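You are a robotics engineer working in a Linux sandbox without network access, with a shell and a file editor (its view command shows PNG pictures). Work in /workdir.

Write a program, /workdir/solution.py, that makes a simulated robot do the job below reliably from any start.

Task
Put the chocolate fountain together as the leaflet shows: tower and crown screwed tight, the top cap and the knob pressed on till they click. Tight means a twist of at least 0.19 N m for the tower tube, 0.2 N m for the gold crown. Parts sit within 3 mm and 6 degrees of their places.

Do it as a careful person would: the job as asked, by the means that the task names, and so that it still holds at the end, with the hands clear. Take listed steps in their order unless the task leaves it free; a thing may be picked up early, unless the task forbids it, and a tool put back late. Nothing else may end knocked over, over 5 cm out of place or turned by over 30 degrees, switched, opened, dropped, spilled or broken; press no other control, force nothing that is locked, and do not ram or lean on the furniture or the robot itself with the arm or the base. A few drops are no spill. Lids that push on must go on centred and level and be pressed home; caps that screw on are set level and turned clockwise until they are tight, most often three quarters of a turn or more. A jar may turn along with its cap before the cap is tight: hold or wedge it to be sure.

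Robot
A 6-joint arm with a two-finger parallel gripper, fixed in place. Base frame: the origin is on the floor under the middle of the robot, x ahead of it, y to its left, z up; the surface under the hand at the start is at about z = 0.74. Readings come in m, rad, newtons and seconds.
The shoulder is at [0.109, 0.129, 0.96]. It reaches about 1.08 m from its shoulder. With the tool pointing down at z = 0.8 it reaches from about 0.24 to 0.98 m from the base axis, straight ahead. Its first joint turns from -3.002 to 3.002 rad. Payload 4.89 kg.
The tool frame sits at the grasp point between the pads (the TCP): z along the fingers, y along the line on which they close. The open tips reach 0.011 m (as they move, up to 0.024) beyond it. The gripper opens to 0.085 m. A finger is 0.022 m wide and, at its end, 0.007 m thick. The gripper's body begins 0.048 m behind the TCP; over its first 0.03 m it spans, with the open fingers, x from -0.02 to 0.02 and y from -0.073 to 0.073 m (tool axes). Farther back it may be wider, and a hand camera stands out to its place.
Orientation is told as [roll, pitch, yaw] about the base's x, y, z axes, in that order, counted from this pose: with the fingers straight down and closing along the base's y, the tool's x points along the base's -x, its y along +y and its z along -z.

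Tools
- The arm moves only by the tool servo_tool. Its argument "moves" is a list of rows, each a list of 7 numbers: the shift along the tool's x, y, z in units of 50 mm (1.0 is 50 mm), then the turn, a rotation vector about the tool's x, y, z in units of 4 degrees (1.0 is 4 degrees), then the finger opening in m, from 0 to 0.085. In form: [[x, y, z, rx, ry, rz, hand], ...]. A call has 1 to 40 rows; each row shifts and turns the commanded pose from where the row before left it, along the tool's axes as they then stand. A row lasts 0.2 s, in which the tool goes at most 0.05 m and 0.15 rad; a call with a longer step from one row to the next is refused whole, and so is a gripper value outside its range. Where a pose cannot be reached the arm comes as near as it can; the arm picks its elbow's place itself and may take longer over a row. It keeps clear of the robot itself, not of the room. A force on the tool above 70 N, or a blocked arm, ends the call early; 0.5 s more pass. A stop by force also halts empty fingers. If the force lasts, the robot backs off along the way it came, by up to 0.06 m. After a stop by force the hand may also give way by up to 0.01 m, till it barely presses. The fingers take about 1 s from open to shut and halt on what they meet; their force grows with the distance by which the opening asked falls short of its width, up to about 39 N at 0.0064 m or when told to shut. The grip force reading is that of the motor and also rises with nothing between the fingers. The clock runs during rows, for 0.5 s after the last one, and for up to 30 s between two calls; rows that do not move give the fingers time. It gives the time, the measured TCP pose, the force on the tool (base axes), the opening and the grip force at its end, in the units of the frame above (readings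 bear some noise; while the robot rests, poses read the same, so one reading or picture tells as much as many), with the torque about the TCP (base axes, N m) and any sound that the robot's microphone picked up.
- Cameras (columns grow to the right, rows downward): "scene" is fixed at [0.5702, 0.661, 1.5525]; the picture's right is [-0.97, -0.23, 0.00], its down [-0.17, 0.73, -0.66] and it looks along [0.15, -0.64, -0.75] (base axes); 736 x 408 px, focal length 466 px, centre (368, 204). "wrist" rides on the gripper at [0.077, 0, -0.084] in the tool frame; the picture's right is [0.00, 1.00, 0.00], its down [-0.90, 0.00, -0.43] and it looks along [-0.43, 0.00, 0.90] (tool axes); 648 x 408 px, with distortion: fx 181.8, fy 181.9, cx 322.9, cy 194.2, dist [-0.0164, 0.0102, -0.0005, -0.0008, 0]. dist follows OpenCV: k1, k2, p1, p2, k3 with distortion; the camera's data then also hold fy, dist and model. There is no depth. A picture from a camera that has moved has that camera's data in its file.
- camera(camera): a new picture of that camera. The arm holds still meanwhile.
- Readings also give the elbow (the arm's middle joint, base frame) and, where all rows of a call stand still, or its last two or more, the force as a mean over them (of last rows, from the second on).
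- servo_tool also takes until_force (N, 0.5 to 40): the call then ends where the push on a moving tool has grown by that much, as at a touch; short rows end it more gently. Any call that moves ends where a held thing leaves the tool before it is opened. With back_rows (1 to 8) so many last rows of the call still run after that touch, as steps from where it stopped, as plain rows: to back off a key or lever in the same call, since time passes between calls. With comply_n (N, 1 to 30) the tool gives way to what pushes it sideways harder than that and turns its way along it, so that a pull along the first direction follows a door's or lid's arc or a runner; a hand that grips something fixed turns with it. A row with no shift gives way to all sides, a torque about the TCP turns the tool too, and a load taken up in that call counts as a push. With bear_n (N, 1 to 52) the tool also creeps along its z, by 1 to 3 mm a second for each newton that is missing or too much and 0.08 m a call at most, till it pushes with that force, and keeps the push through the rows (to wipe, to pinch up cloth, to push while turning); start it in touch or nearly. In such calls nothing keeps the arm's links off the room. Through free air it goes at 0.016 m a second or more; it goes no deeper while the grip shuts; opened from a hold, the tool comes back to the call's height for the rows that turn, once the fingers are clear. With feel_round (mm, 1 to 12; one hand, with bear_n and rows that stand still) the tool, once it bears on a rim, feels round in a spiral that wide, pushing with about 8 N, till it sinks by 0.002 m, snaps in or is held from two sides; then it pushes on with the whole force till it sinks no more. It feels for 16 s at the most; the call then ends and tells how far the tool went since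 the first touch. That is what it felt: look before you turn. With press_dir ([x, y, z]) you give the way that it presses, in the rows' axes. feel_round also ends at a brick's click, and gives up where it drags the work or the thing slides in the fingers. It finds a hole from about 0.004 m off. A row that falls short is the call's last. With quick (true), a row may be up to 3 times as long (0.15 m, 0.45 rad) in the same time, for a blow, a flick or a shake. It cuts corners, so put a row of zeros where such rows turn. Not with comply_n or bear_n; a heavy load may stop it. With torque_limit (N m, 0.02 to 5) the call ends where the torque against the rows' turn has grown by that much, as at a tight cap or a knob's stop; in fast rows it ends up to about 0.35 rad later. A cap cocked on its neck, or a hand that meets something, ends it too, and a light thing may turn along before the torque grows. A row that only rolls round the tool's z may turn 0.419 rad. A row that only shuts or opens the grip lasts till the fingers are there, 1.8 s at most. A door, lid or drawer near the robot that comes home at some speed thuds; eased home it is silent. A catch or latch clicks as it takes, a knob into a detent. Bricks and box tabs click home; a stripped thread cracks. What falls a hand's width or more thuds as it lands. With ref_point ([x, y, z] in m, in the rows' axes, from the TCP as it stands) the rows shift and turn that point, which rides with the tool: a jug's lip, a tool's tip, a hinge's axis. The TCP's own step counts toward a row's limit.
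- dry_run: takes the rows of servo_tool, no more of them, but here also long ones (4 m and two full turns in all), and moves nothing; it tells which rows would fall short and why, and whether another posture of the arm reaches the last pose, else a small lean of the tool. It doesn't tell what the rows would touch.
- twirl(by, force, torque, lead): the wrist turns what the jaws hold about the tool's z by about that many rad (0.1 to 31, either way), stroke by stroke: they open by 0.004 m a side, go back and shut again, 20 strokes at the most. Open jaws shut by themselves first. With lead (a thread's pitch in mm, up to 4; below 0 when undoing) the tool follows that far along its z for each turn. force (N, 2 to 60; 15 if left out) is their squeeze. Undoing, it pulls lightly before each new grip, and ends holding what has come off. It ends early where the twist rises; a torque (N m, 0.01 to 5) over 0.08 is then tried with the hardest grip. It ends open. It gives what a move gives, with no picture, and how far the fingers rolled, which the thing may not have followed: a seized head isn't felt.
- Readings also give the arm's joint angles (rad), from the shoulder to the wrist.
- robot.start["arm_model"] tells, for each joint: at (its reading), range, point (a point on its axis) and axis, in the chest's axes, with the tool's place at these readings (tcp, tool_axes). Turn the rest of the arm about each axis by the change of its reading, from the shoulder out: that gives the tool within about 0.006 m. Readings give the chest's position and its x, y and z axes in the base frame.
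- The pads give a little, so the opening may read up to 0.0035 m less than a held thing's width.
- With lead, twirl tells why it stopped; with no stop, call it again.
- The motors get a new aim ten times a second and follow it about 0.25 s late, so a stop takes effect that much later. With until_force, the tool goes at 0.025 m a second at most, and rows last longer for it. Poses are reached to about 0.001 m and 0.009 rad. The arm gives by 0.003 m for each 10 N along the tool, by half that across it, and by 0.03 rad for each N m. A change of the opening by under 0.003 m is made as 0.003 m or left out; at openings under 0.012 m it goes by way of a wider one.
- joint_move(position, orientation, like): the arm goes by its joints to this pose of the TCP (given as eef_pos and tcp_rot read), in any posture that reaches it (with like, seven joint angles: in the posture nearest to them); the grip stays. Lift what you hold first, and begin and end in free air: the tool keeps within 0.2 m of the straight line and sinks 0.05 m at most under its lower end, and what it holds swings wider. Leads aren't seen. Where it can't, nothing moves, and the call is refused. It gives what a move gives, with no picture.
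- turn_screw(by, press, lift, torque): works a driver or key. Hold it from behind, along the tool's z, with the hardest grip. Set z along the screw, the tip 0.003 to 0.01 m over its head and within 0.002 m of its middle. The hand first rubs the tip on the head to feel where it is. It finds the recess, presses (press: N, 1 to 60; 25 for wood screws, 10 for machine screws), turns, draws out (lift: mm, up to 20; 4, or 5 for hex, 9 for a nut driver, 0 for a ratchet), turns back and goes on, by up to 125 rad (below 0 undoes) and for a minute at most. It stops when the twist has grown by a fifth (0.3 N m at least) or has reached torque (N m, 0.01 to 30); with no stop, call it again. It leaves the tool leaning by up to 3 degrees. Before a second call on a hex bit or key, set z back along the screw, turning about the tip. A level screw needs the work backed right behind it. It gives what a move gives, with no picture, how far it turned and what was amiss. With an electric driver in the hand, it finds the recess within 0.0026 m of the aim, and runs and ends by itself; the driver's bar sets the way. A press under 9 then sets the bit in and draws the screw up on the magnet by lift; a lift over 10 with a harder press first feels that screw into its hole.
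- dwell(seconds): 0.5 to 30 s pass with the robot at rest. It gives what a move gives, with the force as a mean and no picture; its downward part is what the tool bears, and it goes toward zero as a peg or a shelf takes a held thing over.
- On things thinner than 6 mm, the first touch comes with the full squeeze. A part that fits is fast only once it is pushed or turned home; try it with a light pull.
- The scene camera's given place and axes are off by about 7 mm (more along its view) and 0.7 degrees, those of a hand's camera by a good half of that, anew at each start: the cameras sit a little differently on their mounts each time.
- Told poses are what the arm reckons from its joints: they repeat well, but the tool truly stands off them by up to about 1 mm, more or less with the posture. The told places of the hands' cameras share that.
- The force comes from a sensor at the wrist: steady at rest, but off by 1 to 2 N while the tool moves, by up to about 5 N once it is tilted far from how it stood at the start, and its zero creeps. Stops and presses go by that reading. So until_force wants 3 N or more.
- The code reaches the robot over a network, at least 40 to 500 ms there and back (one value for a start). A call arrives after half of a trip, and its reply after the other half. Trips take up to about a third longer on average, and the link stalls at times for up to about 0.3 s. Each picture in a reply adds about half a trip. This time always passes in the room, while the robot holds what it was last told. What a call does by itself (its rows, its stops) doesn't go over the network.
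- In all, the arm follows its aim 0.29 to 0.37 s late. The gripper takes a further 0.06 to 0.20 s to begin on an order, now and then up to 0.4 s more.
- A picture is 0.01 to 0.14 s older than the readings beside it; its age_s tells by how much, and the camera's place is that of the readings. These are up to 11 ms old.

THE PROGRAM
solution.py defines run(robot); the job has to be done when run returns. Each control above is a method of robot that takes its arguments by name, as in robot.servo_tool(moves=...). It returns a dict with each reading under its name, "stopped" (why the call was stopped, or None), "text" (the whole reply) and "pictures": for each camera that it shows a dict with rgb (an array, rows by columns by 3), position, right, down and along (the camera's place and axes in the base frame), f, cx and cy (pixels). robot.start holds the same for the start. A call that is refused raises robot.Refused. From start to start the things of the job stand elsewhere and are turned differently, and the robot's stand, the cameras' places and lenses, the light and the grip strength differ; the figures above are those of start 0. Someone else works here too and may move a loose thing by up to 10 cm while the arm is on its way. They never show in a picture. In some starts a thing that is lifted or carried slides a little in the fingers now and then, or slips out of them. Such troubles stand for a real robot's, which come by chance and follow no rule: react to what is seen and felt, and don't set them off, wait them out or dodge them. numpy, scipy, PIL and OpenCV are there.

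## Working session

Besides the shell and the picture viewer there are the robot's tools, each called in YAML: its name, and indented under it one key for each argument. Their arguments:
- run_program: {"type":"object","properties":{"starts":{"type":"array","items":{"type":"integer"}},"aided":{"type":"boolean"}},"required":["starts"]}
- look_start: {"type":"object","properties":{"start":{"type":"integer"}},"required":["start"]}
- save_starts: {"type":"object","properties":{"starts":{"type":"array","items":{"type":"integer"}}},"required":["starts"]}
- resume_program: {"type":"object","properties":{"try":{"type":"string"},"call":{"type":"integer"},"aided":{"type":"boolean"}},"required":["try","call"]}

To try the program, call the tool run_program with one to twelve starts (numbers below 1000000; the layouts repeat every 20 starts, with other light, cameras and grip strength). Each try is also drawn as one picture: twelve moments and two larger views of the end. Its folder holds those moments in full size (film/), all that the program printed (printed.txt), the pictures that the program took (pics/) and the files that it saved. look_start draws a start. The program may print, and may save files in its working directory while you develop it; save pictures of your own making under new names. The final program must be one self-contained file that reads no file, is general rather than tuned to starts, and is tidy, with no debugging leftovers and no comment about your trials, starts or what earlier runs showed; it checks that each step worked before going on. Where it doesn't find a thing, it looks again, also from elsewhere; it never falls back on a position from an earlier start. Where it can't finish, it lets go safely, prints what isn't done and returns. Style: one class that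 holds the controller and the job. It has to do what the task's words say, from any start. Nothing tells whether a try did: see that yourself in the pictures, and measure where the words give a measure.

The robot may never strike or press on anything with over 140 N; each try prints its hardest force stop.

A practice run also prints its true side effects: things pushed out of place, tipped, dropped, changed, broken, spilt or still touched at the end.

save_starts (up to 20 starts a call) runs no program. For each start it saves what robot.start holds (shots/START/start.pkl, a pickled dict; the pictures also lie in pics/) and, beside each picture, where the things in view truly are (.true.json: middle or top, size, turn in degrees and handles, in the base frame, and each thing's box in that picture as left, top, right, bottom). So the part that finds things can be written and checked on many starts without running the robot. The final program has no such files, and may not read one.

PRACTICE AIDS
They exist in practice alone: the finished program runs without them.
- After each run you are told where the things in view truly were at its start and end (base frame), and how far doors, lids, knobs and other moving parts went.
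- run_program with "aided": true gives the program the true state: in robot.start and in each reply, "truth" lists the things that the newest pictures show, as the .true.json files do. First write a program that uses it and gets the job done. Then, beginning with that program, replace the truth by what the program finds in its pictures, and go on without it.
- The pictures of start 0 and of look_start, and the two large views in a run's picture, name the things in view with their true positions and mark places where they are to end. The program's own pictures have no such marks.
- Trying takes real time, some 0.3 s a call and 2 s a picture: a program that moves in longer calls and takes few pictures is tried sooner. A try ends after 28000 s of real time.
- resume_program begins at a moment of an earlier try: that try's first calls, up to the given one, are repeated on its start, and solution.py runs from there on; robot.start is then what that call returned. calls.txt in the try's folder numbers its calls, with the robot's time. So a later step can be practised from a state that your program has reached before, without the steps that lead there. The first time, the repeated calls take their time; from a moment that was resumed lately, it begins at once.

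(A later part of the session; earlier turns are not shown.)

View /tmp/v/a.png

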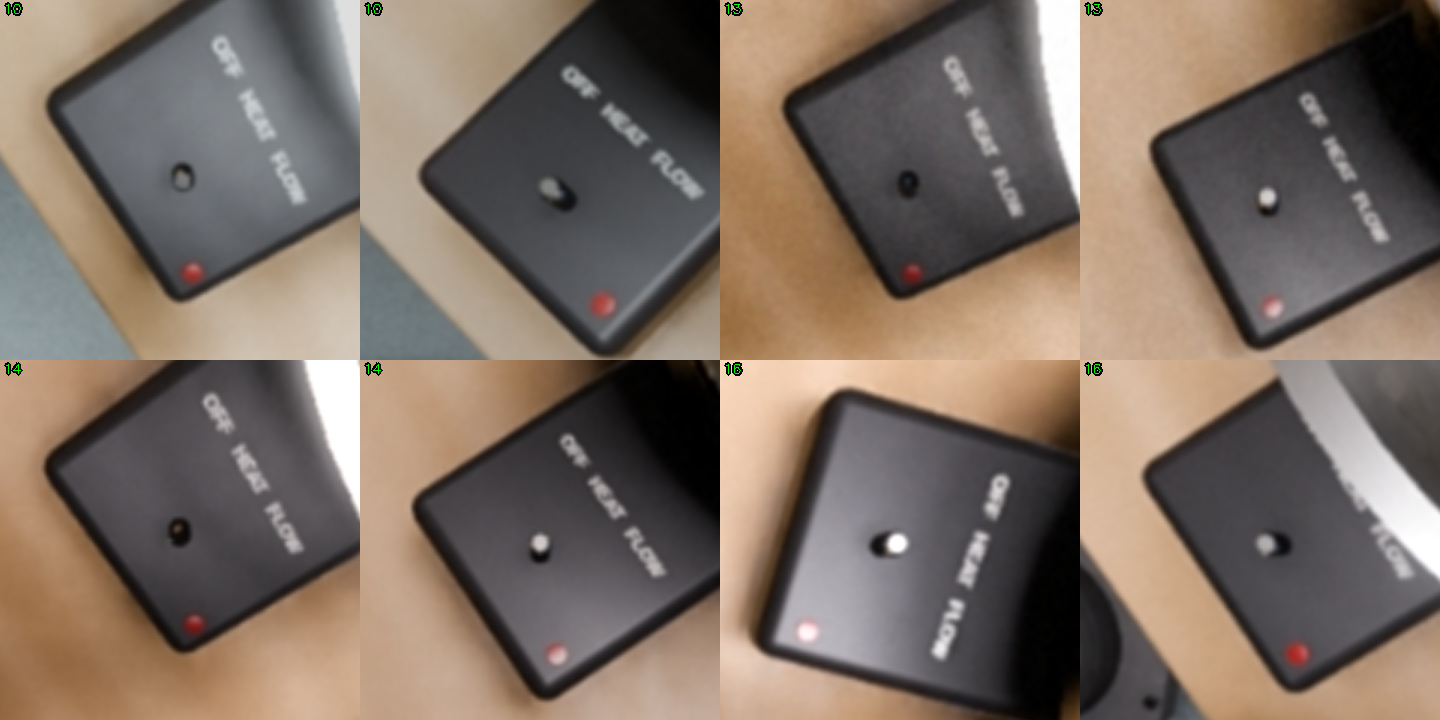

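```bash
cd /workdir && ls dev && wc -l dev/*.py solution.py && sed -n 1,420p dev/fountain.py
```

```text
__pycache__
ed.py
fountain.py
harness.py
lib.py
mont.py
off.py
see.py
sim.py
st0.pkl
st1.pkl
st10.pkl
st11.pkl
st12.pkl
st13.pkl
st14.pkl
st15.pkl
st16.pkl
st17.pkl
st18.pkl
st19.pkl
st2.pkl
st3.pkl
st4.pkl
st5.pkl
st6.pkl
st7.pkl
st8.pkl
st9.pkl
truth.py
vis.py
   12 dev/ed.py
 1146 dev/fountain.py
   46 dev/harness.py
   68 dev/lib.py
    8 dev/mont.py
   67 dev/off.py
   14 dev/see.py
   16 dev/sim.py
    8 dev/truth.py
   83 dev/vis.py
   40 solution.py
 1508 total
"""Puts the chocolate fountain together.

Everything is found by matching wire models to the edges in the pictures. Grasps, views and
routes are chosen from many candidates with a model of the arm and of what stands around.
Lengths are in metres, except in the tables of shapes, which are in millimetres.
"""
from itertools import product
from types import SimpleNamespace as Record

import cv2
import numpy as np
from scipy.spatial.transform import Rotation, Slerp

MM = 0.001
DEG = np.pi / 180
UP = np.array([0.0, 0.0, 1.0])
DOWNWARD = np.diag([-1.0, 1.0, -1.0])
TABLE = 0.74
OPEN = 0.085
HALF_PAD = 0.011
STANDOFF = 0.05
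HOVER = 0.014

ARM_FOOT = np.array([0.06, 0.0])
UPPER_ARM, FOREARM, WRIST_SIDE, WRIST_AHEAD, TOOL = 0.425, 0.392, 0.134, 0.1, 0.242
JOINT_LOW = np.array([-2.9, -1.6, 0.2, -1.1, 0.45, -2.98])
JOINT_HIGH = np.array([2.9, 1.9, 2.7, 4.7, 2.7, 2.98])
LENS = np.array([0.077, 0.0, -0.084])

STANDING = [0.01, 0.01, 0.002, 1e-4, 1e-4, 0.05]
LOOSE = [0.01, 0.01, 0.006, 0.2, 0.2, 0.2]
EDGE_NOISE = 1.0
CELL = 0.5 * MM
APRON = 60 * MM


def unit(v):
    return v / np.maximum(np.linalg.norm(v, axis=-1, keepdims=True), 1e-12)


def turn(vector):
    """Rotation matrices for rotation vectors of any leading shape."""
    vector = np.asarray(vector, float)
    return Rotation.from_rotvec(vector.reshape(-1, 3)).as_matrix().reshape(vector.shape + (3,))


def about(axis, angle):
    return turn(np.multiply.outer(angle, np.eye(3)['xyz'.index(axis)]))


def ramp(value, zero, one):
    return np.clip((value - zero) / (one - zero), 0, 1)


def angle_between(a, b):
    return np.arccos(np.clip(np.sum(unit(a) * unit(b), -1), -1, 1))


def shape(section, half_width=None, rims=(), faint=(), walls=(), lines=(), colour=None, spots=()):
    """A body: its section is turned about z, or drawn out along y by half_width each way.

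    rims are circles (radius, height), walls are chains of (radius, height) that give
    silhouettes, lines are straight edges. The result holds a table of signed distances.
    """
    section = np.array(section, float) * MM
    outlines = [section] if half_width else [section, section * [-1, 1]]
    low = np.min(outlines, (0, 1)) - APRON
    size = np.ceil((np.max(outlines, (0, 1)) + APRON - low) / CELL).astype(int)
    solid = np.zeros(size[::-1], np.uint8)
    for outline in outlines:
        cv2.fillPoly(solid, [np.round((outline - low) / CELL).astype(np.int32)], 1)
    inside = cv2.distanceTransform(solid, cv2.DIST_L2, 5)
    outside = cv2.distanceTransform(1 - solid, cv2.DIST_L2, 5)
    points, tangents, strips = [np.zeros((0, 3))], [np.zeros((0, 3))], [np.zeros((0, 4))]
    for radius, height in (*rims, *faint):
        a = np.linspace(0, 2 * np.pi, int(14 + radius * 0.9), endpoint=False)
        points.append(np.c_[radius * np.cos(a), radius * np.sin(a), height + 0 * a] * MM)
        tangents.append(np.c_[-np.sin(a), np.cos(a), 0 * a])
    for a, b in np.array(lines, float).reshape(-1, 2, 3):
        n = int(np.clip(np.linalg.norm(b - a) / 5, 3, 24))
        points.append((a + np.outer(np.arange(n) + 0.5, b - a) / n) * MM)
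        tangents.append(np.tile(unit(b - a), (n, 1)))
    for chain in walls:
        for a, b in zip(np.array(chain[:-1], float), np.array(chain[1:], float)):
            n = int(np.ceil(np.linalg.norm(b - a) / 5))
            strips.append(np.c_[(a + np.outer(np.arange(n) + 0.5, b - a) / n) * MM, np.tile(unit(b - a), (n, 1))])
    half_width = half_width * MM if half_width else 0.0
    chain = np.vstack([np.linspace(a, b, 1 + int(np.linalg.norm(b - a) / 0.02), endpoint=False)
                       for a, b in zip(section, np.roll(section, -1, 0))])
    skin = np.insert(chain, 1, 0, axis=1)
    if half_width:
        skin = skin + np.linspace(-half_width, half_width, 8)[:, None, None] * [0, 1, 0]
    else:
        skin = skin[skin[:, 0] >= section[:, 0].max() / 3] @ about('z', np.arange(12) * np.pi / 6)
    centre = (np.min(outlines, (0, 1)) + np.max(outlines, (0, 1))) / 2
    return Record(section=section, half_width=half_width, low=low, height=section[:, 1].max(),
                  distances=(outside - np.maximum(inside - 1, 0)) * CELL,
                  middle=np.array([centre[0], 0, centre[1]]),
                  reach=np.hypot(np.linalg.norm(section - centre, axis=1).max(), half_width),
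                  points=np.vstack(points), tangents=np.vstack(tangents), strips=np.vstack(strips),
                  plain=sum(map(len, points[:len(points) - len(faint)])), skin=skin.reshape(-1, 3), colour=colour, spots=np.reshape(spots, (-1, 3)) * MM)


def around(radius, height, count=10):
    return [(radius * np.cos(a), radius * np.sin(a), height) for a in np.arange(count) * 2 * np.pi / count]


def loop(*corners):
    return [(a, b) for a, b in zip(corners, corners[1:] + corners[:1])]


def ring(bore, radius, height, colour):
    return shape([(bore, 0), (radius, 0), (radius, height), (bore, height)],
                 rims=[(bore, height), (radius, height)], faint=[(bore, 0), (radius, 0)],
                 walls=[[(radius, 0), (radius, height)]], colour=colour, spots=around((bore + radius) / 2, height * 0.7))


def tier(radius):
    dome = [(21.7 + (radius - 21.7) * r, h) for r, h in ((1, 1.3), (0.9, 8), (0.66, 15.5), (0.35, 20), (0, 22))]
    return shape(dome + [(21.7, 34), (17.25, 34), (17.25, 14), (19, 11), (radius - 15, 8), (radius - 3, 0), (radius, 0)],
                 rims=[(17.25, 34), (21.7, 34), (radius, 1.3)], faint=[(21.7, 22), (19, 11)],
                 walls=[dome + [(21.7, 34)]], colour='grey', spots=around(*dome[3]))


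def board(length, width):
    x, y = length / 2, width / 2
    return shape([(-x, 0), (x, 0), (x, 8), (-x, 8)], y, lines=loop((-x, -y, 8), (x, -y, 8), (x, y, 8), (-x, y, 8)),
                 colour='blue', spots=list(product((8 - x, 0, x - 8), (8 - y, 0, y - 8), (8,))))


FLIGHT = [(12 * np.sin(2 * np.pi * t), -12 * np.cos(2 * np.pi * t), 17.7 + 21 * t) for t in np.linspace(0, 7, 71)]
SHAPES = {
    'bowl': shape([(0, 0), (72, 0), (72, 50), (95.8, 96), (95.8, 98), (89, 98), (66, 60), (20.85, 60),
                   (20.85, 74), (18.4, 74), (18.4, 62), (0, 62)], rims=[(95.8, 98), (89, 98)]),
    'control box': shape([(-152, 0), (-60, 0), (-60, 32), (-152, 32)], 32,
                         lines=loop((-92, -32, 32), (-152, -32, 32), (-152, 32, 32), (-92, 32, 32))[:3],
                         colour='black', spots=list(product((-144, -132, -120), (-24, -12, 12, 24), (32,)))),
    'leaflet': shape([(0, 0), (193, 0), (145, 263), (142, 265)], 210,
                     lines=loop((0, -210, 1), (142, -210, 265), (142, 210, 265), (0, 210, 1)), colour='white',
                     spots=[(142 * k, y, 265 * k) for k in (0.04, 0.35, 0.65, 0.96) for y in (-200, -100, 0, 100, 200)]),
    'tier board': board(240, 220),
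    'peg board': board(220, 200),
    'peg': shape([(0, 0), (13, 0), (13, 16), (0, 16)]),
    'auger': shape([(0, 0), (11.8, 0), (11.8, 165), (4, 166), (3, 178), (0, 178)], rims=[(11.7, 0), (11.7, 16.5)],
                   lines=list(zip(FLIGHT, FLIGHT[1:])), walls=[[(11.7, 0), (11.7, 16.5)], [(3.8, 166), (3.4, 176)]],
                   colour='grey', spots=[(0, 0, h) for h in range(8, 170, 16)]),
    'tube': shape([(13.25, 0), (17, 0), (17, 54), (20.3, 54), (20.3, 58), (17, 58), (17, 169), (15, 172), (13.25, 172)],
                  rims=[(16.8, 169.5), (20.3, 54), (20.3, 58), (16.8, 0.3)], faint=[(13.25, 172), (13.25, 0)],
                  walls=[[(16.9, 0), (16.9, 54)], [(16.9, 58), (16.9, 169)]],
                  colour='grey', spots=[(0, 0, h) for h in range(6, 172, 16)]),
    'guard': ring(21.7, 25.1, 26, None),
    'spacer': ring(17.45, 20.7, 22, 'black'),
    'large tier': tier(65.75),
    'middle tier': tier(53.8),
    'small tier': tier(42.1),
    'crown': shape([(17.5, 0), (22.3, 0), (22.3, 22), (25.9, 22), (25.9, 26), (13.8, 26), (13.8, 16), (17.5, 16)],
                   rims=[(25.9, 26), (13.8, 26)], faint=[(22.3, 0), (13.8, 16)], walls=[[(22.3, 0), (22.3, 22)]],
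                   colour='gold', spots=around(20, 24)),
    'cap': shape([(0, 0), (12, 0), (12, 7), (18.2, 7), (18.2, 9.5), (7.6, 9.5), (7.6, 25.5), (0, 25.5)],
                 rims=[(18.2, 9.2)], faint=[(7.6, 25.3), (10.25, 9.5)], walls=[[(7.6, 10), (7.6, 25)]],
                 colour='white', spots=around(14.5, 10) + around(3, 26, 3)),
    'knob': shape([(0, 0), (13.8, 0), (13.8, 14.5), (11.5, 18.5), (0, 18.5)], rims=[(11.5, 18.5), (13.8, 0)],
                  faint=[(13.8, 14.5)], walls=[[(13.8, 0), (13.8, 14.5)]], colour='red', spots=around(8, 12)),
}


def part(kind, radius, grips, seat, caught, mouth, sure):
    """How a part is handled.

    It is pinched at that radius, with the pads' lowest edge at one of the heights in grips. Over the
    base's foot, it first meets its place at the height mouth, has entered at caught and ends at seat.
    A fit that scores sure or more is believed.
    """
    return Record(kind=kind, width=2 * radius * MM, grips=np.array(grips) * MM, seat=seat * MM,
                  caught=(caught - seat) * MM, mouth=mouth * MM, sure=sure)


PARTS = {
    'auger': part('auger', 12, [135], 62, 68, 78, 0.22),
    'tube': part('tube', 17, range(65, 138, 12), 68, 90, 240, 0.2),
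    'guard': part('guard', 25, [6], 62, 67, 240, 0.35),
    'large tier': part('large tier', 21.7, [24], 106, 208, 240, 0.22),
    'lower spacer': part('spacer', 20.7, [6], 140, 222, 240, 0.3),
    'middle tier': part('middle tier', 21.7, [24], 148, 208, 240, 0.22),
    'upper spacer': part('spacer', 20.7, [6], 182, 222, 240, 0.3),
    'small tier': part('small tier', 21.7, [24], 190, 208, 240, 0.22),
    'crown': part('crown', 25.9, [11], 230, 234, 240, 0.18),
    'cap': part('cap', 7.6, [12], 246, 253, 250, 0.2),
    'knob': part('knob', 13.8, [5], 33, 37, 46, 0.25),
}
RINGS = list(PARTS)[2:8]
PEGS = {'auger': ('tier board', [0.06, -0.075, 0.008]), 'tube': ('peg board', [0.06, 0.063, 0.008])}
SIDES = about('z', np.arange(48) * 7.5 * DEG)
POKES = np.array([(0, 0, 0)] + around(1.6, 0, 6) + around(3.2, 0, 12) + around(4.8, 0, 16))[:, :2] * MM


def thing(kind, pos, rot=np.eye(3)):
    return Record(kind=kind, shape=SHAPES[kind], pos=np.array(pos, float), rot=np.array(rot, float))


def middle(body):
    return body.pos + body.rot @ body.shape.middle


def distance(body, points):
    """Signed distances from points to a thing."""
    form, local = body.shape, (points - body.pos) @ body.rot
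    across = local[..., 0] if form.half_width else np.hypot(local[..., 0], local[..., 1])
    u, v = (across - form.low[0]) / CELL, (local[..., 2] - form.low[1]) / CELL
    rows, columns = form.distances.shape
    column, row = np.clip(u + 0.5, 0, columns - 1).astype(int), np.clip(v + 0.5, 0, rows - 1).astype(int)
    flat, beyond = form.distances[row, column], np.hypot(u - column, v - row) * CELL
    flat = np.where(beyond > CELL, np.hypot(flat, beyond), flat)
    if not form.half_width:
        return flat
    side = np.abs(local[..., 1]) - form.half_width
    return np.where((flat > 0) & (side > 0), np.hypot(flat, side), np.maximum(flat, side))


def upright(rot):
    """The nearest turn at which a thing's axis points up."""
    return turn(unit(np.cross(rot[:, 2], UP)) * angle_between(rot[:, 2], UP)) @ rot


def heading(rot):
    return np.arctan2(rot[1, 0], rot[0, 0])


def finger_tip(opening):
    """How far the finger tips reach beyond the TCP."""
    return np.sqrt(0.0571 ** 2 - (opening / 2 - 0.0049) ** 2) - 0.032


def hand_balls(opening):
    """Balls (x, y, z, radius) that cover the hand, in the tool frame."""
    half, tip = opening / 2 / MM, finger_tip(opening) / MM
    swing = np.arcsin(37.6 / 57.1) - np.arcsin((half - 4.9) / 57.1)
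    knuckle = np.array([30.6, -83]) + 31.8 * np.array([np.cos(swing - 0.13), np.sin(swing - 0.13)])
    joint, inner = np.array([half + 25.7, tip - 51]), np.array([half + 7.8, tip - 44.6])
    side = [(x * (11 - radius), half + radius, tip - z, radius) for x in (-1, 0, 1)
            for z, radius in ((3.5, 3.5), (7, 4.8), (12, 5.7), (19, 5.7), (26, 5.7), (33, 6))]
    side += [(x, half + y, tip - z, 0) for x in (-11, 11) for y, z in ((1, 0), (6, 0), (1, 10), (9, 10), (1, 20), (9, 20))]
    for a, b, xs, radius, n in ((inner, joint, (-7, 7), 8, 3), (joint, knuckle, (-7, 7), 8, 5),
                                (knuckle, (30.6, -83), (0,), 10, 3), (inner, (12.7, -76.6), (-13, 0, 13), 7, 6)):
        side += [(x, y, z, radius) for x in xs for y, z in np.linspace(a, b, n)]
    side += [(x, 14, -64, 16) for x in (-4, 4)] + [(0, 12, -94, 30), (-43, 7, -95, 13), (-43, 7, -110, 13)]
    side += [(-55, 17, -84, 0)]
    side = np.array(side, float)
    middle = [(0, 0, -64, 17), (0, 0, -125, 40), (0, 0, -150, 40), (0, 0, -175, 42), (0, 0, -205, 46),
              (55, 0, -116, 12), (84, 0, -98, 23)]
    return np.vstack([side, side * [1, -1, 1, 1], middle]) * MM


class Unfinished(Exception):
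    """A step of the job can't be done."""


class Fountain:
    """Controller and job."""

    def __init__(self, robot):
        self.robot = robot
        self.shoulder = np.append(ARM_FOOT, robot.start['chest position'][2])
        self.opening = OPEN
        self.mount = np.zeros(6)
        self.balance = np.ones(3)
        self.table = TABLE
        self.floor = TABLE + 0.19
        self.things = {}
        self.held = None
        self.read(robot.start)

    # ------------------------------------------------------------------ arm model

    def forward(self, q):
        """TCP places and axes, and balls that cover the arm, for joint angles (..., 6)."""
        q = np.asarray(q, float)
        angles = np.moveaxis(q, -1, 0)[..., None]
        out = np.cos(angles[0]) * [1, 0, 0] + np.sin(angles[0]) * [0, 1, 0]
        left = np.cross(UP, out)

        def along(a):
            return np.sin(a) * out + np.cos(a) * UP

        pitch = angles[1] + angles[2] - angles[3]
        ahead = along(pitch + np.pi / 2)
        z = np.cos(angles[4]) * left - np.sin(angles[4]) * along(pitch)
        x = -np.cos(angles[5]) * ahead - np.sin(angles[5]) * np.cross(z, ahead)
        elbow = self.shoulder + UPPER_ARM * along(angles[1])
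        wrist = elbow + FOREARM * along(angles[1] + angles[2])
        second = wrist + WRIST_SIDE * left
        third = second + WRIST_AHEAD * ahead
        balls = [(elbow + (self.shoulder - elbow) * k / 8 + 0.138 * left, 0.062) for k in range(5)]
        balls += [(elbow + (wrist - elbow) * k / 12 + 0.007 * left, 0.062 if k < 3 else 0.047) for k in range(13)]
        balls += [(wrist + k * left, 0.048) for k in (-0.02, 0.04, 0.08)] + [(elbow + 0.07 * left, 0.065)]
        balls += [(second + k * ahead, 0.048) for k in (-0.025, 0.015, 0.055)]
        balls += [(third + k * z, 0.048) for k in (-0.025, 0.01)]
        return Record(pos=third + TOOL * z, rot=np.stack([x, np.cross(z, x), z], -1),
                      centres=np.stack([b[0] for b in balls], -2), radii=np.array([b[1] for b in balls]))

    def inverse(self, pos, rot):
        """Joint angles in the elbow-up posture for TCP poses; NaN where there are none."""
        z = rot[..., 2]
        third = pos - TOOL * z - self.shoulder
        with np.errstate(invalid='ignore'):
            q1 = np.arctan2(third[..., 1], third[..., 0]) - np.arcsin(WRIST_SIDE / np.hypot(third[..., 0], third[..., 1]))
            out = np.stack([np.cos(q1), np.sin(q1), 0 * q1], -1)
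            q5 = np.arccos(np.clip(np.sum(z * np.cross(UP, out), -1), -1, 1))
            pitch = np.arctan2(-np.sum(z * out, -1), -z[..., 2] + 0 * q1)
            ahead = np.cos(pitch)[..., None] * out - np.sin(pitch)[..., None] * UP
            wrist = third - WRIST_AHEAD * ahead
            a, b = np.sum(wrist * out, -1), wrist[..., 2]
            q3 = np.arccos((a * a + b * b - UPPER_ARM ** 2 - FOREARM ** 2) / (2 * UPPER_ARM * FOREARM))
        q2 = np.arctan2(a, b) - np.arctan2(FOREARM * np.sin(q3), UPPER_ARM + FOREARM * np.cos(q3))
        q6 = np.arctan2(-np.sum(rot[..., 0] * np.cross(z, ahead), -1), -np.sum(rot[..., 0] * ahead, -1))
        return np.stack([q1, q2, q3, q2 + q3 - pitch, q5, q6], -1)

    @staticmethod
    def allowed(q):
        pitch = q[..., 1] + q[..., 2] - q[..., 3]
        return np.all((q > JOINT_LOW) & (q < JOINT_HIGH), -1) & (pitch > -2.1) & (pitch < 1.1)

    def gaps(self, q, balls, skip=()):
        """The least gap, up to 5 cm, between the robot and its surroundings in each posture."""
        arm = self.forward(np.reshape(q, (-1, 6)))
        centres = np.concatenate([arm.pos[:, None] + balls[:, :3] @ arm.rot.transpose(0, 2, 1), arm.centres], 1)
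        radii = np.concatenate([balls[:, 3], arm.radii])
        bottoms = centres[..., 2] - radii
        least = np.minimum(bottoms.min(1) - self.floor, 0.05)
        for name, body in self.things.items():
            if name in skip:
                continue
            top = middle(body)[2] + (0.01 if 'board' in name else body.shape.reach)
            posture, ball = np.nonzero(bottoms < top + 0.05)
            near = np.linalg.norm(centres[posture, ball] - middle(body), axis=1) < body.shape.reach + radii[ball] + 0.05
            posture, ball = posture[near], ball[near]
            np.minimum.at(least, posture, distance(body, centres[posture, ball]) - radii[ball])
        return least.reshape(np.shape(q)[:-1])

    def room(self, pos, rot, balls, skip=()):
        """The gaps at TCP poses; -1 where the arm can't take the pose."""
        q = self.inverse(pos, np.broadcast_to(rot, pos.shape + (3,)))
        gaps, possible = np.full(q.shape[:-1], -1.0), self.allowed(q)
        if possible.any():
            gaps[possible] = self.gaps(q[possible], balls, skip)
        return gaps

    def moving_balls(self, opening=None):
        """Balls on the hand and on what it holds, in the tool frame."""
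        balls = hand_balls(self.width if self.held else self.opening if opening is None else opening)
        if not self.held:
            return balls
        points = self.held.shape.skin
        return np.vstack([balls, np.c_[self.held.pos + points @ self.held.rot.T, np.full(len(points), 0.002)]])

    # ------------------------------------------------------------------ motion

    def read(self, reply):
        self.reply = reply
        self.pos = np.array(reply['eef_pos'], float)
        self.rot = Rotation.from_euler('xyz', reply['tcp_rot']).as_matrix() @ DOWNWARD
        self.joints = np.delete(np.array(reply['joint angles'], float), 2)
        self.width = float(reply['gripper_width'])
        self.force = np.array(reply['contact_force'], float)
        self.torque = np.array(reply['torque'], float)

    def send(self, rows, **options):
        """Runs rows (shift, turn) at the present opening; tells whether all of them ran."""
        moves = [[*map(float, row[:3] / 0.05), *map(float, row[3:] / (4 * DEG)), float(self.opening)] for row in rows]
        self.read(self.robot.servo_tool(moves=moves, **options))
        return not self.reply['stopped']

    def follow(self, pos, rot, step=0.045, swing=0.14, **options):
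        """Leads the TCP from where it is through the given poses, easing in and out."""
        pos = np.vstack([self.pos, pos])
        rot = Rotation.from_matrix(np.vstack([self.rot[None], np.reshape(rot, (-1, 3, 3))]))
        effort = np.maximum(np.linalg.norm(np.diff(pos, axis=0), axis=1) / step, (rot[:-1].inv() * rot[1:]).magnitude() / swing)
        marks = np.append(0, np.cumsum(effort + 1e-6))
        count = int(np.ceil(marks[-1] + (1 if marks[-1] > 0.5 else 0)))
        shares = np.ones(count)
        shares[[0, -1]] = 0.5
        stops = np.minimum(np.append(0, np.cumsum(shares)) / shares.sum(), 1) * marks[-1]
        places = np.stack([np.interp(stops, marks, c) for c in pos.T], 1)
        axes = Slerp(marks, rot)(stops)
        rows = np.c_[axes[:-1].inv().apply(np.diff(places, axis=0)), (axes[:-1].inv() * axes[1:]).as_rotvec()]
        return all(self.send(rows[i:i + 40], **options) for i in range(0, len(rows), 40))

    def move(self, pos, rot=None, **options):
        """A straight move; tells whether it ran to its end."""
        return self.follow([pos], [self.rot if rot is None else rot], **options)

    def settle(self, pos, rot):
        """Trims the pose until it is the wanted one."""
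        for _ in range(3):
            if np.linalg.norm(pos - self.pos) < 0.0005 and Rotation.from_matrix(self.rot.T @ rot).magnitude() < 0.006:
                break
            self.move(pos, rot)

    def route(self, start, goal, balls):
        """Postures that lead from start to goal clear of everything, or None."""
        rise = np.array([0, -1, 0, -1, 0, 0])
        fold = np.array([0, -1, 1.3, 0.3, 0, 0])
        detours = [np.zeros(6)] + [way * size for size in (0.08, 0.18, 0.32, 0.5) for way in (rise, rise + fold / 2)]
        plans = sorted(([start, start + a, goal + b, goal] for a, b in product(detours, repeat=2)),
                       key=lambda plan: np.abs(np.diff(plan, axis=0))[:, :3].sum())
        ends = self.gaps(np.array([start, goal]), balls)
        for margin in (0.03, 0.012):
            for plan in plans:
                legs = [np.linspace(a, b, 1 + int(np.ceil(np.abs(b - a) @ [50, 45, 35, 16, 16, 8])))[1:] for a, b in zip(plan, plan[1:])]
                path = np.vstack([start] + legs)
                if len(path) < 2 or not self.allowed(path[len(legs[0]) + 1:]).all():
                    continue
                way = np.linalg.norm(self.forward(path).pos[:, None] - self.forward(path[[0, -1]]).pos, axis=2)
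                needed = np.minimum(margin, (ends - 0.002 + 0.15 * way).min(1))
                if (self.gaps(path[::4], balls) >= needed[::4]).all() and (self.gaps(path, balls) >= needed).all():
                    return path
        return None

    def travel(self, goal):
        """Goes to a posture round all that is in the way; tells whether it got there."""
```

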